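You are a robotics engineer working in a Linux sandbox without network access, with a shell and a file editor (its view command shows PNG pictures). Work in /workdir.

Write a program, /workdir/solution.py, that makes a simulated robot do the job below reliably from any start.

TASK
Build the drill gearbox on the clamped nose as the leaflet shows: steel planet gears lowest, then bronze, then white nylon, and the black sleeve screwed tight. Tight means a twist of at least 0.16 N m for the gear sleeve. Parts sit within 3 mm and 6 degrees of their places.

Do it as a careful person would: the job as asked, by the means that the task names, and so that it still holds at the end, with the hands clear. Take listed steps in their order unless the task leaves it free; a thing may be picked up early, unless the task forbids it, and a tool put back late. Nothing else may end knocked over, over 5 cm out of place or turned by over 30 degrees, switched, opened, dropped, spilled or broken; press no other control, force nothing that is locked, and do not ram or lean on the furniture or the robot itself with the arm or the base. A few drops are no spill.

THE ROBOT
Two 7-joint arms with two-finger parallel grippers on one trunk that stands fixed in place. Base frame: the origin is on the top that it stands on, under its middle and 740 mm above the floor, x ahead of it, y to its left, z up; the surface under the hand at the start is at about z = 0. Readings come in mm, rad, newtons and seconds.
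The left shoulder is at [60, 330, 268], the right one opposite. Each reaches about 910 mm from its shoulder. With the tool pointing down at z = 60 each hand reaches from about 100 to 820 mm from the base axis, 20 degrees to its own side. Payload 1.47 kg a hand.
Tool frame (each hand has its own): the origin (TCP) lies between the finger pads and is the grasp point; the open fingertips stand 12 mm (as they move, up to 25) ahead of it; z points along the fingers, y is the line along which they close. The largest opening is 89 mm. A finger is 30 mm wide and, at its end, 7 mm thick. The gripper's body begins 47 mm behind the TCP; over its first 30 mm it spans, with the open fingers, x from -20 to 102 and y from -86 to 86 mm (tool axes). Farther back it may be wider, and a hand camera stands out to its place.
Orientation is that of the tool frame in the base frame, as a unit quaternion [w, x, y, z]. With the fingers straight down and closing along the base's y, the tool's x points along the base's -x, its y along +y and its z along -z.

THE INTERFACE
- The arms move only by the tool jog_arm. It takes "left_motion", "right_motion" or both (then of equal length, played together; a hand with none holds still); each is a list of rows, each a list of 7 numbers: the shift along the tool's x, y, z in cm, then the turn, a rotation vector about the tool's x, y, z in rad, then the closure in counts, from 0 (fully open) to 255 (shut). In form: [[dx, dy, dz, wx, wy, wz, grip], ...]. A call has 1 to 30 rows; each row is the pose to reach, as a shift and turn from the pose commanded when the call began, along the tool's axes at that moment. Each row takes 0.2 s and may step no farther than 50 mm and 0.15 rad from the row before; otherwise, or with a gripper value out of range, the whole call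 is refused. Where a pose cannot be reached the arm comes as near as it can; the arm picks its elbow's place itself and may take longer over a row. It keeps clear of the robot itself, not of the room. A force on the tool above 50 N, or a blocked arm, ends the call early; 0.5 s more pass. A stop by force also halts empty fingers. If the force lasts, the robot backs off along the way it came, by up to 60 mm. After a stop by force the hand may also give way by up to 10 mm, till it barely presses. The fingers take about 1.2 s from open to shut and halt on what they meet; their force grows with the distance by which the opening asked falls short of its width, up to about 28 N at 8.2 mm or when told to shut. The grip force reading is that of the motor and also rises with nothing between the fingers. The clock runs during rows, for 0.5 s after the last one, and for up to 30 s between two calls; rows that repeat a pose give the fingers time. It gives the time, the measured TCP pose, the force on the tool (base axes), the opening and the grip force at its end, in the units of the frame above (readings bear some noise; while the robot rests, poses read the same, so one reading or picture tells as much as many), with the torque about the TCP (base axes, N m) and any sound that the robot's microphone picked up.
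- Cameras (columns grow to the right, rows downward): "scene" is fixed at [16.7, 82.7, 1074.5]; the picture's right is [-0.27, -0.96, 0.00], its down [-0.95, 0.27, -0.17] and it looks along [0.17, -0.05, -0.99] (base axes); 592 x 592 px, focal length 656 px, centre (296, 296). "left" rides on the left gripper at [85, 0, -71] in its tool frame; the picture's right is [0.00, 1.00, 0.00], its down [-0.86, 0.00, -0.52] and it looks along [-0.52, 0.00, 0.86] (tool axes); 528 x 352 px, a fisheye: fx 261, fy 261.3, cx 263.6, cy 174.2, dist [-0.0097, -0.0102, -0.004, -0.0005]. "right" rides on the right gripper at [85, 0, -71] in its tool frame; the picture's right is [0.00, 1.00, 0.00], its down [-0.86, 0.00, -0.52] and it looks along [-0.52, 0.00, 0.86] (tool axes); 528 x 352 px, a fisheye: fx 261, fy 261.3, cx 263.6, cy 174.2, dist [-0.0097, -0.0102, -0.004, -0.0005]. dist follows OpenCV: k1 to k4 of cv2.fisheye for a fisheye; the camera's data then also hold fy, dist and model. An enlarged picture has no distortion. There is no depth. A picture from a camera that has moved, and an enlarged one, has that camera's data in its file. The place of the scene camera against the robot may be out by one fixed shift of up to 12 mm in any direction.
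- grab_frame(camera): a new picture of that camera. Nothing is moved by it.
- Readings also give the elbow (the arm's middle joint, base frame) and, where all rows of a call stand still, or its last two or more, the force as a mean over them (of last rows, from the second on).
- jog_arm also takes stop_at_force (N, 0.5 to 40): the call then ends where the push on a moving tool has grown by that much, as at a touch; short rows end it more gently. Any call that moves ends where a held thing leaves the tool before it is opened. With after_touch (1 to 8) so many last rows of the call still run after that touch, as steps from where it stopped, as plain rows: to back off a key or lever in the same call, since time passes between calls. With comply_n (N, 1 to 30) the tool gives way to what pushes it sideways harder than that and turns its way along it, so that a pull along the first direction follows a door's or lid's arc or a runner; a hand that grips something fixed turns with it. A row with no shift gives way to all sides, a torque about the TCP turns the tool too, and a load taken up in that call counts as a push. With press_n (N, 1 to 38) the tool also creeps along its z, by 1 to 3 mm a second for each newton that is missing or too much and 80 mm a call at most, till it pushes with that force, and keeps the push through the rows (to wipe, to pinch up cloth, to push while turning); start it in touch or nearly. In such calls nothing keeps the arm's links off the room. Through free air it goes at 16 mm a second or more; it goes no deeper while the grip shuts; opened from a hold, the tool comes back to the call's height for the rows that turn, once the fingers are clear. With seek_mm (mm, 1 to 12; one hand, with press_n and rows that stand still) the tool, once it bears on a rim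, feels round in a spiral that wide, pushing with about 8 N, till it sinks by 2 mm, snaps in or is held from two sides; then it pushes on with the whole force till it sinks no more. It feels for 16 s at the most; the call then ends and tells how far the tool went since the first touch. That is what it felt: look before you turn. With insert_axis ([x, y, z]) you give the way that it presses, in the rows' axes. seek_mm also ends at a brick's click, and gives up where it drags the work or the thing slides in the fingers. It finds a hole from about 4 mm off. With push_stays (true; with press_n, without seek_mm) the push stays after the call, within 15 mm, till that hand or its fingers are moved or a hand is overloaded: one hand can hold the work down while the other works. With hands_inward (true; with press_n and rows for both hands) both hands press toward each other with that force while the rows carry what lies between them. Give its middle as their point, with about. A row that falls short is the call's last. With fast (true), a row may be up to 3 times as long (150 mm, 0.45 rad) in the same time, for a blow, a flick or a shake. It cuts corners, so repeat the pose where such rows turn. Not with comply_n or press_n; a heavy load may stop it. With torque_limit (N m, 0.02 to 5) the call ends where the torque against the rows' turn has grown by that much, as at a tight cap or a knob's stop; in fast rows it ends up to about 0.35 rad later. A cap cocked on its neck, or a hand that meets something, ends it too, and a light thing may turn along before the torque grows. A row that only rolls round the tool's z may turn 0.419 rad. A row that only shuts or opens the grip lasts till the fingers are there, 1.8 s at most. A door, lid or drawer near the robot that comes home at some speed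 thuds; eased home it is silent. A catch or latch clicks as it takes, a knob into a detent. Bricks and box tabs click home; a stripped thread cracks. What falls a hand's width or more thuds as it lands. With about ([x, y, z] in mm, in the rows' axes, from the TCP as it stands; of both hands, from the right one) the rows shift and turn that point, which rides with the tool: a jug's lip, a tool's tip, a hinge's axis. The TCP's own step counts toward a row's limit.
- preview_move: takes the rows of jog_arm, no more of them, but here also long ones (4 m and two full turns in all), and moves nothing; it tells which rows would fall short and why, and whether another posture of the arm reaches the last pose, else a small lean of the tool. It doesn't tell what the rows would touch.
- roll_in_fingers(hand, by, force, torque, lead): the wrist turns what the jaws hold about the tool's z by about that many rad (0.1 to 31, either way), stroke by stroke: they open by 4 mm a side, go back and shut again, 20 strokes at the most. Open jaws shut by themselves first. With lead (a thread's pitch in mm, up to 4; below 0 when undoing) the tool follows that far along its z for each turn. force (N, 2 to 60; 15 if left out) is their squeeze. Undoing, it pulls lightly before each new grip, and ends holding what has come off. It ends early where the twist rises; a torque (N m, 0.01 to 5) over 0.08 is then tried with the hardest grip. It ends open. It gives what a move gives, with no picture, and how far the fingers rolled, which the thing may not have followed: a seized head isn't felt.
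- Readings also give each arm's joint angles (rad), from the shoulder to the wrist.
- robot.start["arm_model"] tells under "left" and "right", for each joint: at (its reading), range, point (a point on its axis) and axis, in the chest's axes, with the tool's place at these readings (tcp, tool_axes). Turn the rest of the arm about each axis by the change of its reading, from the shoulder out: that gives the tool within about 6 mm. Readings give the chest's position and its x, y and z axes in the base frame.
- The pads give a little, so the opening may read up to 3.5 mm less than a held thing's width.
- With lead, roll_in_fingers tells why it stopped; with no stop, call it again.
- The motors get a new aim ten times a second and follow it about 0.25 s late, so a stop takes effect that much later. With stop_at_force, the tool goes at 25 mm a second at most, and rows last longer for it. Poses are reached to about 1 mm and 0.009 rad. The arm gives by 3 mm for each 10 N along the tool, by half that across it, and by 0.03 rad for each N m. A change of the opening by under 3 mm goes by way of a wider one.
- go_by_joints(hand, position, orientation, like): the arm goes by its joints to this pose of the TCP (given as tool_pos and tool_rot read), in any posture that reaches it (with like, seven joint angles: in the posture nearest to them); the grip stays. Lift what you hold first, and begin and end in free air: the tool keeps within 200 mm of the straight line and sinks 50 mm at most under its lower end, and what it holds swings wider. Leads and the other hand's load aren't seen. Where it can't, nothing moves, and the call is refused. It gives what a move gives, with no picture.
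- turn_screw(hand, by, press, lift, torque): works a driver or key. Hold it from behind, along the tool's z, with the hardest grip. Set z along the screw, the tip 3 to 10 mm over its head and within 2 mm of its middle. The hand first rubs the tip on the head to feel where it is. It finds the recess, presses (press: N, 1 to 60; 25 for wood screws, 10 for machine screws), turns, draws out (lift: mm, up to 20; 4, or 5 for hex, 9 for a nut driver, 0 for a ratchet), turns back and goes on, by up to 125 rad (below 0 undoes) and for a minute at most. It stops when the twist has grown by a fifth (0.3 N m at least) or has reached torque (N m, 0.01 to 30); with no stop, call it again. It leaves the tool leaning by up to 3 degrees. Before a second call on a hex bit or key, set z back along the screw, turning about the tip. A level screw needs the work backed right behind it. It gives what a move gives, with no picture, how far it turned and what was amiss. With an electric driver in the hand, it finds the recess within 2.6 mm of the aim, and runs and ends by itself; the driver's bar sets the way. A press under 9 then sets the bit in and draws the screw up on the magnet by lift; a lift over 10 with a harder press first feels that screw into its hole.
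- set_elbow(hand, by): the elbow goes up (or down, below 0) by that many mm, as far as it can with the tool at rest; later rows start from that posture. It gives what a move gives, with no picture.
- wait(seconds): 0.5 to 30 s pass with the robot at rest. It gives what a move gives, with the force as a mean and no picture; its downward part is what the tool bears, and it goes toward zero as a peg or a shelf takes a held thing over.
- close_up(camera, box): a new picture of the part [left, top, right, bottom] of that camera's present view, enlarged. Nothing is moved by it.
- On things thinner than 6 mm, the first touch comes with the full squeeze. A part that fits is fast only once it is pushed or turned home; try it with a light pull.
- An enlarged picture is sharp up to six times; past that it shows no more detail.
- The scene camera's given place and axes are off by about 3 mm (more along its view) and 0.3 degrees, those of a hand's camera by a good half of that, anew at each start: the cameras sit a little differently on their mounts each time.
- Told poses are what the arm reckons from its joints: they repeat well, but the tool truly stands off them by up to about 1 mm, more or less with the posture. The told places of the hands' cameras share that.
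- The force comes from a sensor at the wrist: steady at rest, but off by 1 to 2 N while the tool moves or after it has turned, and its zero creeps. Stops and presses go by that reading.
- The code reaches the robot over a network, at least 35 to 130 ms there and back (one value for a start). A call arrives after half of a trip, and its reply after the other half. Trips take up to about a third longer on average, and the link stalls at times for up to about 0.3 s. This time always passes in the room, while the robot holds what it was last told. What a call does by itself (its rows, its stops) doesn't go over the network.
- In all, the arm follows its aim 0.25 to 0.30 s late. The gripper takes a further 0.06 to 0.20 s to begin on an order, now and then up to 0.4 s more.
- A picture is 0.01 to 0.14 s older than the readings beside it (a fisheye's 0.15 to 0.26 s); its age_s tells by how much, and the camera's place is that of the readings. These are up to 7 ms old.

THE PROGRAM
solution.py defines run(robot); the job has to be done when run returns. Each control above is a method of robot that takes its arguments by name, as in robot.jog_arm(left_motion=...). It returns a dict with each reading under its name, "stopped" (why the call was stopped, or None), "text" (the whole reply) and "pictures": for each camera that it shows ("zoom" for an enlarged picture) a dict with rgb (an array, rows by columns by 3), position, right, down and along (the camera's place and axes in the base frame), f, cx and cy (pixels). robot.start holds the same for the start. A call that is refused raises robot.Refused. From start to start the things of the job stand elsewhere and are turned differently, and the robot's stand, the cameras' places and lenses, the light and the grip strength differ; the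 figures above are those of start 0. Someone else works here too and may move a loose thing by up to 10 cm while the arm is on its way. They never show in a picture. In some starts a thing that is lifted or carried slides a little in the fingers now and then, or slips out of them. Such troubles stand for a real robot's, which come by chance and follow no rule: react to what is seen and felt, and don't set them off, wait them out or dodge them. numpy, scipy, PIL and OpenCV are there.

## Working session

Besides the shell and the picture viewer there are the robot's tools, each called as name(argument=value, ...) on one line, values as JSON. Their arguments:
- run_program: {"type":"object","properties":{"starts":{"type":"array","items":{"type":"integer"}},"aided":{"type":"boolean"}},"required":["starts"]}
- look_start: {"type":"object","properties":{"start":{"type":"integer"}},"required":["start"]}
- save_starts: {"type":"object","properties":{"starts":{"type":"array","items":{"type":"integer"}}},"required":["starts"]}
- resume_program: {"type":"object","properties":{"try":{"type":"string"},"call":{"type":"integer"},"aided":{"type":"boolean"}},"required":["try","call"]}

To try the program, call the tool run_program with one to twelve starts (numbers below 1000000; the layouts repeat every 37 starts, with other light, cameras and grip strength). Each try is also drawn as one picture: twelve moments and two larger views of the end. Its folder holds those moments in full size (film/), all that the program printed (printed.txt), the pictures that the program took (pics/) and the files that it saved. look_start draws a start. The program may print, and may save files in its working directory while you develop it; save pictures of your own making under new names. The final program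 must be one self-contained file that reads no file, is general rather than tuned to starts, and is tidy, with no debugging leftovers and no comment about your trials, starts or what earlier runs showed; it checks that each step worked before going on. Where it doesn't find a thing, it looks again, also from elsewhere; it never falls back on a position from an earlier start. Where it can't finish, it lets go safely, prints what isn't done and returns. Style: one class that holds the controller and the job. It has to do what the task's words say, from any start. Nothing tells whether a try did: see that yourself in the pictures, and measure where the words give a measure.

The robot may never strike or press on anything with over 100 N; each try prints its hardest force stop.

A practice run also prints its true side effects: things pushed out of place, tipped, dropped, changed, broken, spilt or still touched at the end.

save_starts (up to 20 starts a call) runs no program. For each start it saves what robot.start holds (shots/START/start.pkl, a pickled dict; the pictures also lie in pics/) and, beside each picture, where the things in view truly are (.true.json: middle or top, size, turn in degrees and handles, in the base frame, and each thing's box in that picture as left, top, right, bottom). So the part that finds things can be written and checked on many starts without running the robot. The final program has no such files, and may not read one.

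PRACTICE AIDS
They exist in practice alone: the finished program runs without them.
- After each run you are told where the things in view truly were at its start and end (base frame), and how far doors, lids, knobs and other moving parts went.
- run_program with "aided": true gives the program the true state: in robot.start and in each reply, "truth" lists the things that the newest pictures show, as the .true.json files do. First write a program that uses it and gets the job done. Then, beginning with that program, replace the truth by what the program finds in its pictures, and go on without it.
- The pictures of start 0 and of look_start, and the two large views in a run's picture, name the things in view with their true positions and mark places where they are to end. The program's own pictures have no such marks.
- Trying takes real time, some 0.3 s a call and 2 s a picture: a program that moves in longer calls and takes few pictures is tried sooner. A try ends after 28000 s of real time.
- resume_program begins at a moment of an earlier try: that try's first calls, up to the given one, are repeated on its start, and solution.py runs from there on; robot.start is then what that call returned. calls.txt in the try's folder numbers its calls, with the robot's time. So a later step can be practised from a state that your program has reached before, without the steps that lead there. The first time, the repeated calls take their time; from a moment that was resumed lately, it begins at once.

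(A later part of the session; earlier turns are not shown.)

```bash
cd /workdir && for s in 101 103 105 106; do echo == $s; awk '/STEP \(.washer/{f=1} f{print} /VERIFY washer/{if(f){c++; if(c>=1) exit}}' runs/069_start$s/log.txt | tail -22 | cut -c1-230; done; grep -n "washer\|WASHER" src/2_shapes.py src/4_vision.py; sed -n 60,179p src/2_shapes.py
```

```text
== 101
plan washer [283.1 -67.2 26.7|tilt 0.8 yaw -3] 0.2s ('left', 'cost 0.05', '[282.8 -67.1 53.0|tilt 0.8 yaw 15]', 53.0)
  #514 prev l n5 0.7s [219.7 80.0 143.6|tilt 0.2 yaw 26] F [-0.1, 0.0, 0.0] Tz -0.01 w 54.7 0.1 q3 0.04 q6 0.87 ['ok']
  #515 jog_ l n8 1.5s [282.4 -67.1 105.5|tilt 0.9 yaw 15] F [0.1, 0.0, -0.2] Tz 0.0 w 52.8 0.0 q3 0.10 q6 0.73 
  #517 prev l n1 2.6s [282.4 -67.1 105.5|tilt 0.9 yaw 15] F [0.1, 0.0, -0.2] Tz 0.0 w 52.8 0.0 q3 0.10 q6 0.73 ['ok']
  #518 jog_ l n4 1.0s [282.0 -66.9 81.6|tilt 0.9 yaw 15] F [0.1, 0.1, 0.1] Tz -0.01 w 52.8 0.0 q3 0.10 q6 0.66 
refit washer [283.1 -67.2 26.7|tilt 0.8 yaw -3] -> [282.9 -68.4 26.5|tilt 0.2 yaw -3] 0.87
plan washer [282.9 -68.4 26.5|tilt 0.2 yaw -3] 0.2s ('left', 'cost 0.02', '[283.0 -68.4 52.8|tilt 0.2 yaw 15]', 53.0)
  #520 jog_ l n2 0.9s [282.8 -68.4 57.3|tilt 0.2 yaw 15] F [0.0, 0.2, 0.1] Tz 0.0 w 52.8 0.0 q3 0.10 q6 0.61 
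  #521 jog_ l n4 0.8s [282.9 -68.8 47.6|tilt 0.2 yaw 15] F [0.1, -0.3, 0.1] Tz 0.0 w 52.8 0.2 q3 0.10 q6 0.59 
  #522 jog_ l n1 1.4s [282.9 -68.7 47.6|tilt 0.2 yaw 15] F [0.0, -0.4, 0.4] Tz -0.01 w 43.2 27.6 q3 0.10 q6 0.59 
  #523 jog_ l n5 1.8s [283.1 -68.9 92.0|tilt 0.2 yaw 15] F [0.1, -0.4, -0.1] Tz 0.0 w 43.2 26.9 q3 0.11 q6 0.71 
  #524 prev l n5 0.2s [283.1 -68.9 92.0|tilt 0.2 yaw 15] F [0.1, -0.4, -0.1] Tz 0.0 w 43.2 26.9 q3 0.11 q6 0.71 ['ok']
  #525 jog_ l n8 2.1s [219.7 79.7 151.5|tilt 0.2 yaw 18] F [0.0, -0.2, -0.2] Tz 0.0 w 43.2 27.6 q3 0.03 q6 0.90 
held washer [-0.2 0.3 20.9|tilt 179.6 yaw 17] 0.93
sight ring [219.5 79.5 62.2|tilt 0.1 yaw 1] 0.65
  #527 jog_ l n3 1.1s [219.9 79.4 134.3|tilt 0.3 yaw 18] F [0.0, -0.2, -0.1] Tz 0.0 w 43.2 26.4 q3 0.04 q6 0.84 
  #528 jog_ l n7 2.9s [220.5 78.6 129.3|tilt 0.1 yaw 18] F [-0.8, 0.4, 6.0] Tz -0.01 w 43.2 27.3 q3 0.04 q6 0.81 
insert washer release 2.0 height 5.20 [-0.2 0.3 20.9|tilt 179.6 yaw 17]
  #529 jog_ l n1 2.0s [220.5 78.7 129.3|tilt 0.1 yaw 18] F [0.1, 0.1, 0.1] Tz 0.0 w 46.3 0.1 q3 0.04 q6 0.81 
  #530 jog_ l n1 0.9s [220.5 78.7 129.3|tilt 0.1 yaw 18] F [0.1, 0.1, 0.0] Tz 0.0 w 50.4 0.0 q3 0.04 q6 0.81 
  #531 jog_ l n6 1.3s [220.2 78.5 154.8|tilt 0.1 yaw 18] F [0.0, 0.2, 0.1] Tz -0.01 w 50.4 0.1 q3 0.04 q6 0.91 
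VERIFY washer [220.2 77.7 103.2|tilt 0.2 yaw -2] seat [219.5 79.5 103.2|tilt 0.0 yaw 0] off 1.89 0.67
== 103
  #432 jog_ r n9 1.2s [273.9 -184.1 106.1|tilt 0.7 yaw 165] F [0.2, 0.0, -0.1] Tz -0.01 w 52.9 0.1 q3 -0.49 q6 0.81 
  #434 prev r n1 1.7s [273.9 -184.1 106.1|tilt 0.7 yaw 165] F [0.2, 0.0, -0.1] Tz -0.01 w 52.9 0.1 q3 -0.49 q6 0.81 ['ok']
  #435 jog_ r n4 0.7s [273.8 -184.2 81.3|tilt 0.7 yaw 165] F [0.0, 0.3, -0.3] Tz -0.01 w 52.9 0.1 q3 -0.52 q6 0.69 
refit washer [274.4 -184.3 26.6|tilt 0.5 yaw -1] -> [274.0 -184.6 26.4|tilt 0.3 yaw -2] 0.85
plan washer [274.0 -184.6 26.4|tilt 0.3 yaw -2] 0.4s ('right', 'cost 0.11', '[274.1 -184.6 52.7|tilt 0.3 yaw 150]', 53.0)
  #437 prev r n3 0.3s [273.8 -184.2 81.3|tilt 0.7 yaw 165] F [0.0, 0.3, -0.3] Tz -0.01 w 52.9 0.1 q3 -0.52 q6 0.69 ['ok']
  #438 jog_ r n6 0.8s [275.1 -183.9 81.2|tilt 0.1 yaw 150] F [0.2, 0.1, -0.4] Tz -0.03 w 52.9 0.0 q3 -0.50 q6 0.69 
  #439 jog_ r n2 0.5s [274.4 -184.2 57.3|tilt 0.1 yaw 150] F [0.1, 0.3, -0.3] Tz -0.03 w 52.9 0.0 q3 -0.53 q6 0.56 
  #440 jog_ r n3 0.6s [274.0 -184.3 47.4|tilt 0.1 yaw 150] F [0.0, -0.3, 0.3] Tz -0.01 w 52.9 0.1 q3 -0.54 q6 0.51 
  #441 jog_ r n1 1.4s [274.0 -184.3 47.5|tilt 0.1 yaw 150] F [0.1, -0.3, 0.2] Tz 0.0 w 43.5 28.1 q3 -0.54 q6 0.51 
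  #442 jog_ r n5 1.5s [274.1 -183.9 91.9|tilt 0.0 yaw 150] F [0.2, 0.1, -0.1] Tz -0.01 w 43.5 27.6 q3 -0.48 q6 0.74 
  #443 prev r n6 0.6s [274.1 -183.9 91.9|tilt 0.0 yaw 150] F [0.2, 0.1, -0.1] Tz -0.01 w 43.5 27.6 q3 -0.48 q6 0.74 ['ok']
  #444 jog_ r n9 2.0s [220.7 -19.2 151.0|tilt 0.5 yaw 167] F [0.0, -0.2, 0.2] Tz 0.0 w 43.5 27.5 q3 -0.26 q6 0.86 
held washer [-0.1 -1.1 21.2|tilt 179.9 yaw 151] 0.75
sight ring [220.8 -19.9 62.2|tilt 0.0 yaw -1] 0.67
  #446 jog_ r n3 1.2s [221.6 -18.5 134.3|tilt 0.2 yaw 167] F [0.0, -0.1, 0.1] Tz 0.01 w 43.5 26.9 q3 -0.27 q6 0.80 
  #447 jog_ r n7 1.6s [221.3 -18.2 128.9|tilt 0.2 yaw 167] F [0.8, -0.6, 4.1] Tz 0.01 w 43.5 27.5 q3 -0.27 q6 0.78 
insert washer release 2.0 height 4.55 [-0.1 -1.1 21.2|tilt 179.9 yaw 151]
  #448 jog_ r n1 1.4s [221.3 -18.2 128.9|tilt 0.2 yaw 167] F [-0.1, -0.1, 0.0] Tz -0.01 w 45.6 0.0 q3 -0.27 q6 0.78 
  #449 jog_ r n1 0.5s [221.3 -18.2 128.9|tilt 0.2 yaw 167] F [-0.2, 0.2, 0.0] Tz -0.01 w 50.3 0.0 q3 -0.27 q6 0.78 
  #450 jog_ r n6 0.8s [222.0 -18.1 154.7|tilt 0.2 yaw 167] F [0.0, 0.2, -0.1] Tz 0.0 w 50.3 0.0 q3 -0.25 q6 0.87 
VERIFY washer [221.6 -19.1 103.2|tilt 0.2 yaw -1] seat [220.8 -19.9 103.2|tilt 0.0 yaw 0] off 1.11 0.82
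== 105
plan washer [275.4 -155.3 26.7|tilt 0.7 yaw -1] 0.4s ('left', 'cost 0.06', '[275.1 -155.1 53.0|tilt 0.7 yaw -105]', 53.0)
  #472 prev l n5 0.6s [220.1 -19.1 143.1|tilt 0.2 yaw -100] F [0.0, 0.1, 0.0] Tz -0.01 w 54.9 0.0 q3 0.11 q6 0.82 ['ok']
  #473 jog_ l n8 1.0s [275.0 -155.1 105.5|tilt 0.6 yaw -105] F [0.2, -0.3, -0.2] Tz 0.0 w 53.2 0.0 q3 0.13 q6 0.83 
  #475 prev l n1 2.1s [275.0 -155.1 105.5|tilt 0.6 yaw -105] F [0.2, -0.3, -0.2] Tz 0.0 w 53.2 0.0 q3 0.13 q6 0.83 ['ok']
  #476 jog_ l n4 0.8s [274.7 -154.5 81.4|tilt 0.6 yaw -105] F [0.1, 0.1, -0.1] Tz -0.01 w 53.2 0.1 q3 0.13 q6 0.76 
refit washer [275.4 -155.3 26.7|tilt 0.7 yaw -1] -> [276.2 -155.5 26.6|tilt 0.3 yaw -3] 0.96
plan washer [276.2 -155.5 26.6|tilt 0.3 yaw -3] 0.2s ('left', 'cost 0.03', '[276.1 -155.6 52.9|tilt 0.3 yaw -105]', 53.0)
  #478 jog_ l n2 0.7s [276.8 -155.4 57.2|tilt 0.4 yaw -105] F [0.3, 0.1, 0.4] Tz -0.01 w 53.2 0.1 q3 0.13 q6 0.73 
  #479 jog_ l n4 0.9s [276.3 -155.7 47.9|tilt 0.4 yaw -105] F [0.0, -0.1, 0.0] Tz 0.01 w 53.2 0.0 q3 0.13 q6 0.71 
  #480 jog_ l n1 1.7s [276.3 -155.7 48.0|tilt 0.4 yaw -105] F [-0.3, -0.1, 0.0] Tz 0.0 w 42.3 27.7 q3 0.13 q6 0.71 
  #481 jog_ l n5 1.6s [276.3 -155.6 92.1|tilt 0.3 yaw -105] F [0.0, -0.3, -0.5] Tz 0.0 w 42.3 26.9 q3 0.14 q6 0.81 
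  #482 prev l n6 0.8s [276.3 -155.6 92.1|tilt 0.3 yaw -105] F [0.0, -0.3, -0.5] Tz 0.0 w 42.3 26.9 q3 0.14 q6 0.81 ['ok']
  #483 jog_ l n9 2.2s [220.1 -18.9 151.9|tilt 0.2 yaw -102] F [-0.4, -0.3, -0.4] Tz 0.0 w 42.3 27.1 q3 0.16 q6 0.85 
held washer [0.5 -0.7 21.1|tilt 178.9 yaw -103] 0.75
sight ring [220.4 -19.4 62.1|tilt 0.3 yaw -2] 0.65
  #485 jog_ l n3 1.3s [219.8 -18.3 134.3|tilt 1.4 yaw -102] F [-0.3, -0.2, 0.0] Tz 0.0 w 42.3 27.5 q3 0.15 q6 0.78 
  #486 jog_ l n7 2.1s [220.5 -19.0 129.5|tilt 1.6 yaw -102] F [1.2, 0.4, 5.4] Tz 0.0 w 42.3 26.9 q3 0.16 q6 0.76 
insert washer release 2.0 height 5.24 [0.5 -0.7 21.1|tilt 178.9 yaw -103]
  #487 jog_ l n1 1.7s [220.4 -19.0 129.6|tilt 1.6 yaw -102] F [0.6, -0.1, -0.1] Tz 0.0 w 45.5 0.1 q3 0.16 q6 0.76 
  #488 jog_ l n1 0.7s [220.4 -19.0 129.6|tilt 1.6 yaw -102] F [0.4, -0.1, 0.0] Tz 0.0 w 50.4 0.1 q3 0.16 q6 0.76 
  #489 jog_ l n6 1.2s [220.2 -19.1 155.4|tilt 1.6 yaw -102] F [0.4, 0.1, -0.4] Tz 0.0 w 50.4 0.0 q3 0.15 q6 0.84 
VERIFY washer [221.3 -19.5 103.1|tilt 0.2 yaw -1] seat [220.4 -19.4 103.2|tilt 0.0 yaw 0] off 0.91 0.76
== 106
plan washer [167.6 -82.1 26.8|tilt 1.0 yaw 0] 0.6s ('left', 'cost 0.11', '[167.3 -82.5 53.1|tilt 1.0 yaw -120]', 53.0)
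  #399 prev l n5 0.4s [219.1 79.5 142.6|tilt 0.2 yaw -106] F [0.0, -0.1, -0.4] Tz -0.01 w 55.7 0.0 q3 0.24 q6 0.88 ['ok']
  #400 jog_ l n8 1.2s [167.0 -83.5 105.1|tilt 1.1 yaw -120] F [0.5, -0.2, -0.2] Tz -0.01 w 52.8 0.1 q3 0.46 q6 0.74 
  #402 prev l n1 2.1s [167.0 -83.5 105.1|tilt 1.1 yaw -120] F [0.5, -0.2, -0.2] Tz -0.01 w 52.8 0.1 q3 0.46 q6 0.74 ['ok']
  #403 jog_ l n4 1.0s [167.2 -82.7 82.3|tilt 1.1 yaw -120] F [0.0, -0.2, -0.3] Tz -0.01 w 52.8 0.1 q3 0.45 q6 0.67 
refit washer [167.6 -82.1 26.8|tilt 1.0 yaw 0] -> [167.5 -83.8 26.5|tilt 0.1 yaw -3] 0.90
plan washer [167.5 -83.8 26.5|tilt 0.1 yaw -3] 0.5s ('left', 'cost 0.08', '[167.5 -83.8 52.8|tilt 0.1 yaw -120]', 53.0)
  #405 jog_ l n2 0.8s [167.9 -84.1 57.3|tilt 0.3 yaw -120] F [0.1, -0.6, 0.0] Tz 0.0 w 52.8 0.1 q3 0.44 q6 0.59 
  #406 jog_ l n4 0.7s [168.1 -84.0 47.7|tilt 0.3 yaw -120] F [-0.2, 0.4, -0.1] Tz 0.0 w 52.8 0.0 q3 0.43 q6 0.56 
  #407 jog_ l n1 1.1s [168.1 -84.0 47.4|tilt 0.1 yaw -120] F [-0.1, 0.2, -0.3] Tz 0.0 w 43.2 27.3 q3 0.43 q6 0.56 
  #408 jog_ l n5 1.3s [167.8 -83.9 91.3|tilt 0.3 yaw -120] F [-0.2, 0.0, -0.4] Tz 0.0 w 43.2 26.6 q3 0.47 q6 0.68 
  #409 prev l n6 0.7s [167.8 -83.9 91.3|tilt 0.3 yaw -120] F [-0.2, 0.0, -0.4] Tz 0.0 w 43.2 26.6 q3 0.47 q6 0.68 ['ok']
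  #410 jog_ l n9 1.7s [220.5 79.2 151.2|tilt 0.1 yaw -101] F [-0.6, 0.4, -0.2] Tz 0.0 w 43.2 27.4 q3 0.24 q6 0.91 
held washer [-0.3 -0.5 20.6|tilt 179.2 yaw -117] 0.81
sight ring [219.9 79.6 62.0|tilt 0.3 yaw -2] 0.67
  #412 jog_ l n3 1.0s [219.5 79.7 133.2|tilt 0.9 yaw -101] F [-0.2, 0.2, -0.6] Tz 0.0 w 43.2 27.7 q3 0.24 q6 0.84 
  #413 jog_ l n7 3.5s [220.8 78.4 128.8|tilt 0.8 yaw -101] F [-0.4, 1.1, 6.4] Tz 0.0 w 43.2 27.2 q3 0.24 q6 0.81 
insert washer release 2.0 height 5.00 [-0.3 -0.5 20.6|tilt 179.2 yaw -117]
  #414 jog_ l n1 4.8s [220.8 78.4 128.9|tilt 0.8 yaw -101] F [0.0, 0.2, 0.2] Tz 0.0 w 45.1 0.0 q3 0.24 q6 0.82 
  #415 jog_ l n1 0.7s [220.8 78.4 128.8|tilt 0.8 yaw -101] F [-0.2, 0.0, 0.3] Tz 0.0 w 50.6 0.1 q3 0.24 q6 0.82 
  #416 jog_ l n6 0.9s [220.7 78.5 154.6|tilt 0.8 yaw -101] F [0.2, 0.3, 0.3] Tz 0.01 w 50.6 0.0 q3 0.23 q6 0.92 
VERIFY washer [221.2 79.1 103.2|tilt 0.2 yaw -16] seat [219.9 79.6 103.2|tilt 0.0 yaw 0] off 1.37 0.63
src/2_shapes.py:114:    "washer": part([tube(22, 0, 1.2, hole=8, edges="tT")], 44, 0.6, -2, 2, 7.5, dip=5.4),
src/2_shapes.py:132:WASHER_HOLE = make_shape([tube(22, 0, 1.2, hole=8, edges="T")], entry=2)
src/4_vision.py:277:    return [tilted(kind, -tilt, 36) for tilt in np.arange(0.2, 1.5 if kind in ("gear", "ring", "washer") else 3, 0.2)]
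    return np.maximum(box, np.maximum(radial - rows[:, 6], rows[:, 7] - radial)).min(-1)


def hidden(shape, pose, points, eye, slack):
    """Which points the shape, shrunk by slack, hides from an eye; the eye's own housing doesn't count."""
    rows, into = shape.rows, inverse(pose)
    start = apply(into, points)
    ray = (apply(into, eye) - start)[:, None] + 1e-9
    start = start[:, None] - rows[:, :3]
    half = np.maximum(rows[:, 3:6] - slack, 0.01) * np.sign(ray)
    enter = np.maximum(((-half - start) / ray).max(-1), 0)
    leave = np.minimum(((half - start) / ray).min(-1), 1 - 40 / length(ray))
    start, ray = start[..., :2], ray[..., :2]
    nearest = np.clip(-(start * ray).sum(-1) / (ray * ray).sum(-1), enter, leave)
    closest, first, last = (length(start + ray * t[..., None]) for t in (nearest, enter, leave))
    walled = (closest < rows[:, 6] - slack) & (np.maximum(first, last) > rows[:, 7] + slack)
    return ((enter < leave) & walled).any(-1)


def plate(bottom, top):
    """A planet carrier's plate with its three pins."""
    solids = [tube(19.17, bottom, top - 0.65), tube(18.25, top - 0.65, top, edges="")]
    for place in PINS:
        solids += [tube(2.5, top, top + 7.5, at=place, edges="ts"), tube(1.2, top + 7.5, top + 8.95, at=place, edges="t")]
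    return solids


def plate_top(shape):
    """The level on which the gears of a spindle or a carrier lie."""
    return shape.solids[2].top


def upended(shape, pose):
    """The pose in which a shape fills the same place the other way up."""
    return pose @ frame(2 * shape.middle, X * np.pi)


def part(solids, width, hold, bite, entry, enough, dip=0.0, **facts):
    """A part, upright on its underside. The fingers close on it to width, at the level hold, with their
    tips bite beyond that, and dip more unless they touch down first. It meets its mate entry above
    its seat, and may be let go enough above it."""
    return make_shape(solids, width=width, hold=hold, bite=bite, entry=entry, enough=enough, dip=dip, **facts)


POST = -80 * X
PINS = on_circle(13.27, compass(3))
SHAPES = {
    "gear": part([tube(7.96, 0, 9, hole=2.7, teeth=18, edges="tT")], 14, 6.8, 3.6, 8.6, 5.5, folds=18, low=True,
                 rough=make_shape([tube(7.2, 0, 9, hole=2.7, edges="tbsTB")])),
    "carrier": part([tube(6, 0, 9.6, edges="b"), *plate(9.6, 12.9)], 38, 11.3, 4, 9, 5.5, folds=3,
                    rough=make_shape([tube(6, 0, 9.6, edges="b"), tube(19, 9.6, 12.6)])),
    "spindle": part([tube(6, 0, 40, edges="bs"), *plate(40, 44.4)], 38, 42, 6, 40, 32, folds=3,
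                    rough=make_shape([tube(6, 0, 40, edges="bs"), tube(19, 40, 44.1)])),
    "ring": part([tube(24.65, 0, 41.2, hole=20.5, edges="bsB"), tube(24.6, 41.2, 43, hole=22.95, edges="tT")], 49, 33, 10, 40, 3),
    "washer": part([tube(22, 0, 1.2, hole=8, edges="tT")], 44, 0.6, -2, 2, 7.5, dip=5.4),
    "motor": part([tube(6, 0, 10, edges=""), tube(24.6, 10, 13, edges="bs"), tube(23.5, 13, 14, edges="t"),
                   tube(18.75, 14, 28, edges="bs"), tube(19, 28, 56.2), tube(18.75, 56.2, 69.8, edges="ts"),
                   tube(16.65, 69.8, 71.6, edges="t"), tube(6.6, 71.6, 74.3, edges="t"),
                   tube(14, 71.6, 76, hole=12, edges="")], 38, 50, 11, 10, 2),
    "sleeve": part([tube(28.8, 0, 55, hole=25, edges="bsB"), tube(28.5, 55, 57.8, hole=19.4, edges="tT")], 57.5, 54, 4, 118, 12),
    "nose": make_shape([tube(23.9, 59.8, 62, hole=8.28, edges="tT"), tube(24.9, 51.4, 59.8, hole=6.17, edges="T"),
                        tube(28.35, 46, 51.4), tube(24.2, 13, 36, edges="s"), tube(17, 0, 46, edges="")]),
    "clamp": make_shape([brick((-34, 34), (-34, 34), (0, 12.5)), brick((-12, 12), (-58, 58), (0, 3.5), edges="t"),
                         *(tube(4.8, 3.5, 7, at=(0, y), edges="t") for y in (-46, 46)), tube(24, 12.5, 36, edges=""),
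                         brick((-30, -24), (-6, 6), (20, 33), edges=""), tube(25, 36, 62, edges="")], folds=2, low=True),
    "block": make_shape([brick((-109, 109), (-109, 29), (0, 12)), tube(13, 12, 25.3, edges=""),
                         tube(6, 25.3, 29.5, edges=""), tube(13, 12, 55, hole=7, at=POST, edges="tsT"),
                         tube(13, 12, 24, hole=7, at=(-80, -80), edges="tT"), tube(13, 12, 24, hole=7, at=(0, -80), edges="tT"),
                         tube(16, 12, 24.5, hole=7.3, at=(80, -40), edges="tT")], folds=1, low=True),
    "tray": make_shape([brick((-90, 90), (-55, 55), (0, 28))]),
    "leaflet": make_shape([brick((-3, 200), (-216, 216), (0, 330))]),
}
WASHER_HOLE = make_shape([tube(22, 0, 1.2, hole=8, edges="T")], entry=2)
END_MARKS = {"ring": make_shape([tube(24.65, 0, 41.2, hole=20.5, edges="t"), tube(24.6, 41.2, 43, hole=22.95, edges="T")]),
             "sleeve": make_shape([tube(28.8, 0, 55, hole=25, edges="B"), tube(28.5, 55, 57.8, hole=19.4, edges="T")])}
GEAR_ON_EDGE = make_shape([tube(7.96, 0, 9, hole=2.7, teeth=18, edges="tbrTB")], folds=18, rough=make_shape(
    [tube(7.4, 0, 9, hole=2.7, edges="tbs"), *(tube(0.2, 1, 8, at=at, edges="s") for at in on_circle(7.5, compass(12)))]))
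CARRIER_ON_PINS = make_shape([tube(4.4, 0, 0.6, edges="b"), tube(6.6, 0.6, 9, teeth=15, edges="b"), tube(19.17, 9.6, 12.25)],
                             folds=15, rough=make_shape([tube(5.8, 0, 9.6, edges="b"), tube(19, 9.6, 12.6)]))
TRUNK = make_shape([tube(53, 0, 45, edges=""), brick((-36, 36), (-36, 36), (45, 90)), brick((-110, 73), (-27, 27), (82, 108)),
                    tube(38, 82, 112, at=(-75, 0))])
FAR_SIDE = 650
POLE = np.linspace([-5, 0, 100], [-135, 0, 700], 30)
ARM_FOOT = make_shape([tube(63.5, 0, 9), tube(50, 9, 330), brick((-100, -40), (-30, 30), (0, 60))])
ARM_HULL = make_shape([tube(66, 0, 155, at=(18, 0)), tube(69.5, 0, 155, at=(-30, 0)), tube(56, 155, 330)])


def fingertip(width):
    """How far the fingertips stand ahead of the TCP at an opening."""
    return np.interp(width, [13, 25, 38, 44, 57, 68.8, 88.8], [25.4, 25.2, 24.3, 23.7, 21.7, 19, 12.3])


def closure(width):
    """The gripper's order for an opening."""
    return float(np.interp(width, [-0.8, 8.1, 18.9, 36.6, 54, 72.2, 88.8], [255, 230, 200, 150, 100, 50, 0]))


@lru_cache(maxsize=None)
def gripper(width):
    """The hand with its camera in the tool frame, at an opening in whole mm."""
    tip, pad = fingertip(width), width / 2
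    knuckle = np.interp(width, [16, 38, 57, 89], [59, 68, 76, 86])
    fingers, body = [], []
    for side in (-1, 1):
        fingers += [brick((-15, 15), (side * pad, side * (pad + thick)), (tip - back - 12, tip - back))
                    for back, thick in ((0, 8.5), (12, 11), (24, 14))]
        body += [brick((-14, 14), (side * pad, side * (pad + 20)), (-50, tip - 36)),
                 brick((-8, 8), (side * pad, side * (pad + 18 + knuckle) / 2), (-60, tip - 48)),
                 brick((-8, 8), (side * 45, side * knuckle), (-80, tip - 58))]
    body += [brick((-24, 24), (-52, 52), (-80, -47)), brick((-32, 32), (-52, 52), (-120, -80)),
             brick((-38, 38), (-50, 50), (-160, -120)), tube(42, -250, -160),
             brick((-46, -32), (-22, 22), (-120, -77)), brick((72, 103), (-15, 15), (-101, -62)),
             brick((36, 80), (-7, 7), (-126, -88))]
    shape = make_shape(fingers + body)
    shape.skin = np.vstack([skin(fingers, 4), skin(body, 12)])
    shape.corners = skin(fingers + body, 100)
    shape.coarse = np.vstack([skin(fingers, 13), skin(body, 30)])
    return shape
```

```bash
cd /workdir && grep -h "VERIFY washer" runs/0[456]*/log.txt | cut -c1-150 | tail -50; grep -v '^  #' runs/069_start101/log.txt | awk '/VERIFY washer/{f=1} f{print}' | head -60 | cut -c1-200
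```

```text
VERIFY washer [219.8 -18.8 103.2|tilt 0.2 yaw 6] seat [220.6 -20.1 103.2|tilt 0.0 yaw 0] off 1.53 0.69
VERIFY washer [221.9 -20.8 103.1|tilt 0.3 yaw 3] seat [220.7 -20.8 103.2|tilt 0.0 yaw 0] off 1.19 0.74
VERIFY washer [221.0 -19.4 103.2|tilt 0.1 yaw 0] seat [220.7 -18.8 103.2|tilt 0.0 yaw 0] off 0.66 0.75
VERIFY washer [219.5 -18.8 103.2|tilt 0.2 yaw 13] seat [220.0 -19.9 103.2|tilt 0.0 yaw 0] off 1.14 0.42
VERIFY washer [220.7 -219.5 103.2|tilt 0.2 yaw 11] seat [219.9 -219.7 103.2|tilt 0.0 yaw 0] off 0.78 0.76
VERIFY washer [221.8 32.2 103.2|tilt 0.2 yaw 7] seat [220.5 30.7 103.2|tilt 0.0 yaw 0] off 2.01 0.75
VERIFY washer [218.9 32.3 103.2|tilt 0.1 yaw -1] seat [219.2 31.1 103.2|tilt 0.0 yaw 0] off 1.22 0.90
VERIFY washer [221.0 -69.1 103.1|tilt 0.2 yaw -15] seat [220.5 -70.0 103.2|tilt 0.0 yaw 0] off 0.99 0.74
VERIFY washer [220.2 80.3 103.1|tilt 0.2 yaw 1] seat [219.9 79.8 103.2|tilt 0.0 yaw 0] off 0.56 0.86
VERIFY washer [221.0 -20.9 103.2|tilt 0.1 yaw -1] seat [220.2 -20.9 103.2|tilt 0.0 yaw 0] off 0.79 0.92
VERIFY washer [221.7 81.8 103.2|tilt 0.2 yaw 6] seat [220.7 80.2 103.2|tilt 0.0 yaw 0] off 1.92 0.78
VERIFY washer [220.2 77.7 103.2|tilt 0.2 yaw -2] seat [219.5 79.5 103.2|tilt 0.0 yaw 0] off 1.89 0.67
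VERIFY washer [220.7 78.1 103.2|tilt 0.1 yaw 27] seat [219.5 79.5 103.2|tilt 0.0 yaw 0] off 1.85 0.60
VERIFY washer [221.6 -19.1 103.2|tilt 0.2 yaw -1] seat [220.8 -19.9 103.2|tilt 0.0 yaw 0] off 1.11 0.82
VERIFY washer [221.3 -19.5 103.1|tilt 0.2 yaw -1] seat [220.4 -19.4 103.2|tilt 0.0 yaw 0] off 0.91 0.76
VERIFY washer [221.2 79.1 103.2|tilt 0.2 yaw -16] seat [219.9 79.6 103.2|tilt 0.0 yaw 0] off 1.37 0.63
VERIFY washer [220.2 77.7 103.2|tilt 0.2 yaw -2] seat [219.5 79.5 103.2|tilt 0.0 yaw 0] off 1.89 0.67
NOT SEATED? [220.8 77.9 104.0|tilt 3.9 yaw -3] 0.92
VERIFY washer [220.7 78.1 103.2|tilt 0.1 yaw 27] seat [219.5 79.5 103.2|tilt 0.0 yaw 0] off 1.85 0.60
NOT SEATED? [219.8 78.7 100.6|tilt 4.7 yaw -6] 0.62
plan washer [219.8 78.7 100.6|tilt 4.7 yaw -6] 3.8s None
plan washer [219.8 78.7 100.6|tilt 4.7 yaw -6] 3.7s None
plan washer [219.8 78.7 100.6|tilt 4.7 yaw -6] 3.7s None
plan sleeve [290.1 112.1 0.2|tilt 0.4 yaw -1] 0.2s ('left', 'cost 0.17', '[290.4 112.4 71.8|tilt 0.4 yaw -15]', 66.5)
refit sleeve [290.1 112.1 0.2|tilt 0.4 yaw -1] -> [289.7 112.3 0.3|tilt 0.3 yaw 5] 0.78
marks 0.81 0.24
plan sleeve [289.7 112.3 0.3|tilt 0.3 yaw 5] 0.2s ('left', 'cost 0.13', '[290.1 112.2 71.9|tilt 0.3 yaw -15]', 66.5)
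plan washer [219.8 78.7 100.6|tilt 4.7 yaw -6] 3.7s None
plan washer [219.8 78.7 100.6|tilt 4.7 yaw -6] 3.6s None
plan washer [219.8 78.7 100.6|tilt 4.7 yaw -6] 3.6s None
MISSING ['washer'] total 1612 mount [ 1.51  0.87 -3.13] [ 0.51  1.53 -1.77] offset [-0.43 -0.34  0.  ]
SETBACK the washer can't be reached 
MISSING ['washer'] total 1669 mount [ 1.51  0.87 -3.13] [ 0.51  1.53 -1.77] offset [-0.43 -0.34  0.  ]
FOUND washer [343.5 80.8 10.4|tilt 28.2 yaw -102] 0.96 0.85 592
plan washer [343.5 80.8 10.4|tilt 28.2 yaw -102] 0.8s None
plan washer [343.5 80.8 10.4|tilt 28.2 yaw -102] 0.7s None
plan washer [343.5 80.8 10.4|tilt 28.2 yaw -102] 0.8s None
plan sleeve [351.6 96.0 0.3|tilt 0.2 yaw 15] 0.2s ('left', 'cost 0.30', '[351.7 96.2 71.9|tilt 0.2 yaw -105]', 66.5)
refit sleeve [351.6 96.0 0.3|tilt 0.2 yaw 15] -> [352.0 96.4 0.3|tilt 0.4 yaw 14] 0.89
marks 0.85 0.25
plan sleeve [352.0 96.4 0.3|tilt 0.4 yaw 14] 0.2s ('left', 'cost 0.27', '[351.7 95.9 71.9|tilt 0.4 yaw -105]', 66.5)
plan washer [343.5 80.8 10.4|tilt 28.2 yaw -102] 0.1s ('left', 'cost 0.46', '[346.9 92.7 33.5|tilt 28.2 yaw 74]', 53.0)
refit washer [343.5 80.8 10.4|tilt 28.2 yaw -102] -> [342.1 77.0 10.2|tilt 28.3 yaw -100] 0.10
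SETBACK the washer isn't where it was 
MISSING ['washer'] total 1751 mount [ 1.51  0.87 -3.13] [ 0.51  1.53 -1.77] offset [-0.43 -0.34  0.  ]
CONFIRM washer [264.2 73.6 20.6|tilt 69.6 yaw 11] 0.60 635
CONFIRM washer [266.0 98.4 25.4|tilt 36.2 yaw -1] 0.53 635
MISSING ['washer'] total 1844 mount [ 1.51  0.87 -3.13] [ 0.51  1.53 -1.77] offset [-0.43 -0.34  0.  ]
SETBACK no washer is to be found 
MISSING ['washer'] total 1890 mount [ 1.51  0.87 -3.13] [ 0.51  1.53 -1.77] offset [-0.43 -0.34  0.  ]
CONFIRM washer [223.5 32.8 23.6|tilt 66.1 yaw -85] 0.64 702
MISSING ['washer'] total 1957 mount [ 1.51  0.87 -3.13] [ 0.51  1.53 -1.77] offset [-0.43 -0.34  0.  ]
CONFIRM washer [219.7 131.8 24.7|tilt 33.8 yaw 87] 0.63 761
SETBACK no washer is to be found 
MISSING ['washer'] total 1995 mount [ 1.51  0.87 -3.13] [ 0.51  1.53 -1.77] offset [-0.43 -0.34  0.  ]
CONFIRM washer [452.7 148.2 20.0|tilt 65.6 yaw 172] 0.67 788
MISSING ['washer'] total 2074 mount [ 1.51  0.87 -3.13] [ 0.51  1.53 -1.77] offset [-0.43 -0.34  0.  ]
CONFIRM washer [128.4 -78.0 8.2|tilt 21.8 yaw 45] 0.78 827
SETBACK no washer is to be found 
MISSING ['washer'] total 2132 mount [ 1.51  0.87 -3.13] [ 0.51  1.53 -1.77] offset [-0.43 -0.34  0.  ]
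MISSING ['washer'] total 2204 mount [ 1.51  0.87 -3.13] [ 0.51  1.53 -1.77] offset [-0.43 -0.34  0.  ]
FOUND washer [295.0 186.4 10.3|tilt 28.2 yaw -66] 0.92 0.85 918
plan washer [295.0 186.4 10.3|tilt 28.2 yaw -66] 0.5s None
plan washer [295.0 186.4 10.3|tilt 28.2 yaw -66] 0.5s None
plan washer [295.0 186.4 10.3|tilt 28.2 yaw -66] 0.5s None
plan sleeve [292.5 203.6 0.5|tilt 0.2 yaw 30] 0.2s ('left', 'cost 0.17', '[292.7 203.6 72.1|tilt 0.2 yaw -90]', 66.5)
refit sleeve [292.5 203.6 0.5|tilt 0.2 yaw 30] -> [292.7 204.3 0.5|tilt 0.5 yaw 32] 0.85
marks 0.81 0.16
plan sleeve [292.7 204.3 0.5|tilt 0.5 yaw 32] 0.2s ('left', 'cost 0.16', '[292.6 203.6 72.0|tilt 0.5 yaw -105]', 66.5)
plan washer [295.0 186.4 10.3|tilt 28.2 yaw -66] 0.2s ('left', 'cost 0.61', '[295.1 185.9 36.5|tilt 1.8 yaw -74]', 53.0)
GONE washer [295.0 186.4 10.3|tilt 28.2 yaw -66] 939
SETBACK the washer isn't where it was 
MISSING ['washer'] total 2264 mount [ 1.51  0.87 -3.13] [ 0.51  1.53 -1.77] offset [-0.43 -0.34  0.  ]
MISSING ['washer'] total 2324 mount [ 1.51  0.87 -3.13] [ 0.51  1.53 -1.77] offset [-0.43 -0.34  0.  ]
CONFIRM washer [442.3 33.5 18.1|tilt 55.5 yaw 177] 0.58 999
SETBACK no washer is to be found 
```

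```bash
cd /workdir && cat src/4_vision.py; cat dev/w1.py dev/w4.py
```

```text
# ---------------------------------------------------------------- seeing

CAMERA = frame((85, 0, -71)) @ spin(Y, -0.5421) @ spin(Z, np.pi / 2)
BODY_MARGIN = 8
WAY_MARGIN = 14


def make_view(picture, tool, correction, width):
    """A picture with its camera's data, the tool's pose and the fingers' opening."""
    axes = np.array([picture["right"], picture["down"], picture["along"]])
    return SimpleNamespace(rgb=np.float32(picture["rgb"]), eye=picture["position"] + correction, axes=axes,
                           f=picture["f"], centre=np.array([picture["cx"], picture["cy"]]) - 0.5,
                           tool=tool, hand=gripper(round(width)), fields={})


def project(view, points):
    local = (points - view.eye) @ view.axes.T
    return local[..., :2] / np.maximum(local[..., 2:], 1) * view.f + view.centre


def scale_at(view, point):
    """Pixels to a millimetre at a point."""
    return view.f / max((point - view.eye) @ view.axes[2], 1)


def in_picture(view, pixels, border=2):
    return ((pixels > border) & (pixels < np.array(view.rgb.shape[1::-1]) - 1 - border)).all(-1)


def pick_pixels(image, pixels):
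    """An image's values at pixels; beyond it, those at its border."""
    columns, rows = (np.clip(pixels[..., k] + 0.5, 0, image.shape[1 - k] - 1).astype(np.int32) for k in (0, 1))
    return image[rows, columns]


def edge_field(view, blur):
    """For each pixel, the edge's direction (its doubled angle, as a complex number), long where it is distinct."""
    blur = 1.4 ** max(round(np.log(blur) / np.log(1.4)), -1)
    if blur not in view.fields:
        tone = cv2.GaussianBlur(np.log(view.rgb + 20), (0, 0), blur)
        across, down = (cv2.Sobel(tone, cv2.CV_32F, 1 - k, k, scale=np.hypot(blur, 1) / 8) for k in (0, 1))
        xx, yy, xy = ((a * b).sum(-1) for a, b in ((across, across), (down, down), (across, down)))
        field = (xx - yy + 2j * xy) / (xx + yy + 0.06 ** 2)
        view.fields[blur] = np.pad(field[1:-1, 1:-1], 1).astype(np.complex64)
    return view.fields[blur]


def busy_at(view, points):
    """Whether a view has sharp edges about each of some points."""
    scale = scale_at(view, points.reshape(-1, 3).mean(0))
    edges = np.float32(np.abs(edge_field(view, 0.8 * scale)) > 0.6)
    return pick_pixels(cv2.blur(edges, (round(4.5 * scale),) * 2), project(view, points)) > 0.25


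def rim_points(shape, spacing):
    """Points on the shape's top and bottom edges, with the edges' directions."""
    if spacing not in shape.traced:
        lines = [np.hstack(trace(rim + Z * level, spacing)) for solid in shape.solids
                 for mark, level in (("t", solid.top), ("b", solid.bottom)) for rim, marks in zip(solid.rims, (mark, mark.upper()))
                 if marks in solid.edges]
        for solid in (solid for solid in shape.solids if "r" in solid.edges):
            lines += [np.hstack([solid.rims[0] + Z * level, np.tile(Z, (len(solid.rims[0]), 1))])
                      for level in np.linspace(solid.bottom, solid.top, 5)[1:-1]]
        shape.traced[spacing] = np.vstack([np.zeros((0, 6)), *lines])
    return shape.traced[spacing]


def outline(view, shape, pose, spacing, blockers=()):
    """The points of a shape's edges that a view shows, and each edge's normal in the picture."""
    eye = apply(inverse(pose), view.eye)
    lines = [rim_points(shape, spacing)]
    for solid in shape.solids:
        if "s" in solid.edges:
            rays = (solid.rims[0] - eye) @ [1, 1j, 0]
            bearings = np.angle(rays / rays.mean())
            count = int((solid.top - solid.bottom) / spacing) + 1
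            levels = solid.bottom + (np.arange(count) + 0.5) * (solid.top - solid.bottom) / count
            if np.ptp(bearings) < 2:
                lines += [np.column_stack([np.tile(solid.rims[0][k, :2], (count, 1)), levels, np.tile(Z, (count, 1))])
                          for k in (bearings.argmin(), bearings.argmax())]
    lines = np.vstack(lines)
    points, directions = apply(pose, lines[:, :3]), lines[:, 3:] @ pose[:3, :3].T
    pixels = project(view, points)
    tangents = project(view, points + 0.1 * directions) - pixels
    seen = ~hidden(shape, pose, points, view.eye, 0.15) & (length(tangents) > 0.025 * scale_at(view, pose[:3, 3]))
    for other, place in blockers:
        seen[seen] = ~hidden(other, place, points[seen], view.eye, 0.15)
    return points[seen], unit(tangents[seen]) @ [[0, -1], [1, 0]]


def scan(view, shape, pose, shifts, grain, blockers=()):
    """How well a shape's edges match a view, for each shift of its pose; grain is the misfit borne, in mm."""
    points, normals = outline(view, shape, pose, max(round(shape.size / 7, 1), 0.8), blockers)
    field = edge_field(view, grain * scale_at(view, pose[:3, 3]))
    local = np.float32((points - view.eye) @ view.axes.T) + np.float32(shifts @ view.axes.T)[:, None]
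    pixels = local[..., :2] / local[..., 2:] * np.float32(view.f) + np.float32(view.centre)
    return (pick_pixels(field, pixels) @ np.complex64((normals @ [1, -1j]) ** 2)).real / max(len(points), 20)


def edge_offsets(view, points, normals, reach):
    """How far along its normal the picture's edge lies from each point (mm), how that changes as the
    point moves, how distinct the edge is, and toward which side it gets darker."""
    local = (points - view.eye) @ view.axes.T
    scale = view.f / local[:, 2]
    span = max(reach * scale.mean(), 1.5)
    blur = max(0.6, round(span / 6))
    if ("smooth", blur) not in view.fields:
        view.fields["smooth", blur] = cv2.GaussianBlur(view.rgb, (0, 0), blur)
    step = span / 8
    offsets = np.arange(-10, 11) * step
    pixels = project(view, points)
    grid = np.float32(pixels[:, None] + normals[:, None] * offsets[:, None])
    lead = np.float32(normals[:, None] * max(step, 0.7))
    ahead, behind = (cv2.remap(view.fields["smooth", blur], grid + sign * lead, None, cv2.INTER_LINEAR) for sign in (1, -1))
    contrast = length(ahead - behind) / np.sqrt(length(ahead + behind) + 60)
    agreement = (pick_pixels(edge_field(view, blur), grid) * (normals @ [1, -1j])[:, None] ** 2).real
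    before, here, after = contrast[:, :-2], contrast[:, 1:-1], contrast[:, 2:]
    merit = (here > before) * (here >= after) * np.maximum(agreement[:, 1:-1], 0) * np.sqrt(here) / (1 + (offsets[1:-1] / span) ** 2)
    best = (np.arange(len(points)), merit.argmax(1))
    peak = 0.5 * (before - after)[best] / np.minimum((before - 2 * here + after)[best], -1e-6)
    distinct = (merit[best] > 0) * np.maximum(agreement[:, 1:-1][best], 0) * in_picture(view, pixels, span + 2)
    slopes = np.column_stack([normals, -(normals * local[:, :2]).sum(1) / local[:, 2]]) @ view.axes
    darker = ((behind - ahead).sum(-1) / (behind + ahead + 1).sum(-1))[:, 1:-1][best]
    return (offsets[1:-1][best[1]] + np.clip(peak, -1, 1) * step) / scale, slopes, distinct, np.tanh(6 * darker) / scale


def refine(views, shape, pose, doubt, reaches, blockers=(), basis=np.eye(3), expected=None):
    """Fits a shape's pose to the edges in views. Returns it with the share of its edges that are there;
    edges that all run one way count for little.

    doubt is how far it may be from the expected pose: three shifts and three turns, along the axes of
    basis. Bright faces bleed a little into dark ones; by how much is fitted along with the pose.
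    """
    expected = pose if expected is None else expected
    axes = block_diag(basis, basis, 1)
    stiffness = axes @ np.diag(1 / np.square([*doubt, 0.3])) @ axes.T
    support = 0.0
    for reach in reaches:
        middle, rows = apply(pose, shape.middle), []
        for view in views:
            points, normals = outline(view, shape, pose, max(round(shape.size / 25, 1), 0.3), [*blockers, (view.hand, view.tool)])
            if len(points):
                offsets, slopes, distinct, darker = edge_offsets(view, points, normals, reach)
                rows.append(np.column_stack([slopes, np.cross(points - middle, slopes), darker, offsets, distinct]))
        if not rows:
            return pose, 0.0
        slopes, offsets, distinct = np.hsplit(np.vstack(rows), [7, 8])
        noise = max(reach / 4, 0.6 / scale_at(views[0], middle))
        gone = np.array([*(middle - apply(expected, shape.middle)), *leaning(expected, pose), 0])
        step = np.zeros((7, 1))
        for widen in (4, 2, 1, 1):
            weights = distinct / (1 + ((offsets - slopes @ step) / (noise * widen)) ** 2)
            pull = slopes.T * weights.T * 60 / max(len(slopes), 60) / noise ** 2
            step = np.linalg.solve(pull @ slopes + stiffness, pull @ offsets - stiffness @ gone[:, None])
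        pose = moved(pose, step[:3, 0], step[3:6, 0], middle)
        varied = min(12 * np.linalg.eigvalsh(slopes[:, :3].T @ slopes[:, :3])[1] / len(slopes), 1)
        support = float(varied * (np.minimum(2 * distinct, 1) * (np.abs(offsets - slopes @ step) < 2 * noise)).sum() / max(len(slopes), 60))
    return pose, support


def spread(reach, step, across=X, along=Y):
    """Shifts on a square grid."""
    ticks = np.arange(-int(reach / step), int(reach / step) + 1) * step
    return (ticks[:, None, None] * across + ticks[:, None] * along).reshape(-1, 3)


def best_match(view, shape, poses, shifts, grain, blockers=()):
    """The best of some poses at the best of some shifts, with its score."""
    scores = np.array([scan(view, shape, pose, shifts, grain, blockers) for pose in poses])
    which, where = np.unravel_index(scores.argmax(), scores.shape)
    return moved(poses[which], shifts[where]), float(scores.max())


def looks(shape, pose):
    """The shape by which a part in a pose is made out, and the simpler one by which it is first looked for."""
    if shape is SHAPES["gear"] and abs(pose[2, 2]) < 0.4:
        shape = GEAR_ON_EDGE
    elif shape is SHAPES["carrier"] and pose[2, 2] < -0.7:
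        shape = CARRIER_ON_PINS
    return shape, shape.rough or shape


def locate(view, shape, guesses, shifts, doubt, blockers=(), basis=np.eye(3)):
    """Finds a shape in a close view near one of some poses. Returns its pose and the share of its edges seen."""
    cover = [*blockers, (view.hand, view.tool)]
    shape, rough = looks(shape, guesses[0])
    pose, _ = best_match(view, rough, guesses, shifts, 0.7, cover)
    reaches = (2, 1.2, 0.7, 0.4, 0.3)
    if shape is GEAR_ON_EDGE:
        swung = [moved(pose, [0, 0, 0], Z * swing, apply(pose, shape.middle)) for swing in np.arange(-0.3, 0.31, 0.06)]
        pose, _ = best_match(view, rough, swung, spread(1.5, 0.5), 0.4, cover)
    if shape.folds > 2:
        toothed = shape.folds > 3
        count, grain = (6, 0.25) if toothed else (20, 0.6)
        turned = pose @ spin(Z, compass(count) / shape.folds)
        pose, _ = best_match(view, shape, turned, spread(5 * grain, grain, *view.axes[:2]), grain, cover)
        reaches = (0.5, 0.4, 0.3, 0.2) if toothed else reaches
    return refine([view], shape, pose, doubt, reaches, blockers, basis, guesses[0])


# ---------------------------------------------------------------- maps of the bench

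CELL = 4
BENCH = np.stack(np.meshgrid(np.arange(-160.0, 720, CELL), np.arange(-720.0, 720, CELL), 0, indexing="ij"), -1)[:, :, 0]


def cover(wanted, reach, least):
    """The middles of patches of the bench that take in its wanted cells, but for those with fewer than least."""
    wanted, spots, side = wanted.copy(), [], 2 * round(reach / CELL) + 1

    def around(cell):
        return np.abs(BENCH - cell).max(-1) < side * CELL / 2

    while wanted.any():
        counts = cv2.boxFilter(np.float32(wanted), -1, (side, side), normalize=False, borderType=cv2.BORDER_CONSTANT)
        first = around(BENCH[wanted][BENCH[wanted][:, 1].argmin()])
        patch = wanted & around(BENCH[first][counts[first].argmax()])
        cells = BENCH[patch]
        if len(cells) >= least:
            spots.append(cells[length(cells - (cells.min(0) + cells.max(0)) / 2).argmin()])
        wanted &= ~patch
    return spots


def wooden(rgb):
    red, green, blue = np.moveaxis(rgb, -1, 0)
    return (red > 1.12 * green) & (red < 1.6 * green) & (green > 1.22 * blue)


def pad(mask, reach):
    """A mask grown by so many cells (or shrunk, below 0)."""
    return ndimage.distance_transform_edt(~mask) <= reach if reach > 0 else ndimage.distance_transform_edt(mask) > -reach


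def hull_of_largest(mask):
    labels = ndimage.label(mask)[0]
    largest = labels == np.bincount(labels[mask], minlength=1).argmax()
    corners = cv2.convexHull(np.argwhere(largest)[:, ::-1].astype(np.int32))
    return cv2.fillConvexPoly(np.zeros(mask.shape, np.uint8), corners, 1) > 0


def rectangles(votes, xs, ys, margins, turn):
    """Poses at which a rectangle with these limits holds votes above 0, and its margins along x and y hold
    votes below 0, with a score up to 1. It is turned by no more than turn. The best come first."""
    ticks = np.arange(-240.0, 241, CELL)
    grid = np.stack(np.meshgrid(ticks, ticks, 0, indexing="ij"), -1)[:, :, 0]
    angles, scores = np.arange(-turn, turn, 0.025), []
    for angle in angles:
        x, y = np.moveaxis(apply(spin(Z, -angle), grid)[..., :2], -1, 0)
        inside = (x > xs[0]) & (x < xs[1]) & (y > ys[0]) & (y < ys[1])
        beside = ~inside & (x > xs[0] - margins[0]) & (x < xs[1] + margins[1]) & (y > ys[0] - margins[2]) & (y < ys[1] + margins[2])
        scores.append(cv2.filter2D(votes, -1, np.float32(inside / inside.sum() - beside / beside.sum()) / 2, borderType=cv2.BORDER_CONSTANT))
    best, which = np.max(scores, 0), np.argmax(scores, 0)
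    peaks = np.argwhere((best == ndimage.maximum_filter(best, round(1.6 * np.ptp(ys) / CELL))) & (best > 0))
    found = [(float(best[i, j]), frame(BENCH[i, j], Z * angles[which[i, j]])) for i, j in peaks]
    return sorted(found, key=lambda pair: -pair[0])


def tilted(kind, tilt, count):
    """So many poses, all round, of a kind of thing at a tilt on the bench, with its middle over the origin."""
    shape = SHAPES[kind]
    poses = spin(Z, compass(count)) @ spin(Y, tilt) @ frame(-shape.middle)
    return frame(-Z * lowest(poses[0], shape.skin)) @ poses


def upright(kind):
    return [tilted(kind, 0, 1)]


def resting(kind):
    """The ways in which a kind of thing may rest on the bench."""
    return [tilted(kind, *way) for way in RESTS.get(kind, [(0, 1)])]


def propped(kind):
    """The ways in which a kind of thing may lean on something."""
    return [tilted(kind, -tilt, 36) for tilt in np.arange(0.2, 1.5 if kind in ("gear", "ring", "washer") else 3, 0.2)]


def along_rays(view, points, level):
    """The points at a level that a view shows in line with these."""
    rays = points - view.eye
    return view.eye + rays * ((level - view.eye[2]) / rays[..., 2])[..., None]


from off import *
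import sys,glob
run=sys.argv[1]; p=np.array(eval(sys.argv[2]),float); R=float(sys.argv[3]); lo=int(sys.argv[4]) if len(sys.argv)>4 else 0
out=[]
for f in sorted(glob.glob(f'/workdir/runs/{run}/v*.pkl'),key=lambda f:int(f.split('/v')[-1][:-4])):
    n=int(f.split('/v')[-1][:-4])
    if n<lo: continue
    d=pickle.load(open(f,'rb')); v=SimpleNamespace(**d); v.rgb=np.zeros((528,528,3))
    px=project(v,p)
    if (p-v.eye)@v.axes[2]>50 and in_picture(v,px,20): out.append((scale_at(v,p),n,v.eye.round()))
out.sort(key=lambda t:-t[0]); 
ims=[]
for s,n,e in out[:12]:
    v=load1(run,n); px=project(v,p); h=R*s
    M=np.array([[160/h,0,160-px[0]*160/h],[0,160/h,160-px[1]*160/h]])
    im=cv2.warpAffine(v.rgb,M,(320,320),flags=cv2.INTER_CUBIC); cv2.putText(im,f'{n} {e}',(3,14),0,.45,(255,255,0),1); cv2.circle(im,(160,160),2,(255,0,0),-1); ims.append(im)
while len(ims)%4: ims.append(np.zeros((320,320,3),np.float32))
cv2.imwrite('/tmp/o.png',np.vstack([np.hstack(ims[i:i+4]) for i in range(0,len(ims),4)])[...,::-1])
from off import *
V=load(sys.argv[1]); ns=eval(sys.argv[2]); ns=[n for n in V if n in ns]; print(ns)
S=int(sys.argv[3]) if len(sys.argv)>3 else 400
ims=[cv2.resize(show(V[n],[],gamma=.7),(S,S)) for n in ns[:12]]
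while len(ims)%4: ims.append(0*ims[0])
cv2.imwrite('/tmp/o.png',np.vstack([np.hstack(ims[i:i+4]) for i in range(0,len(ims),4)]))
```

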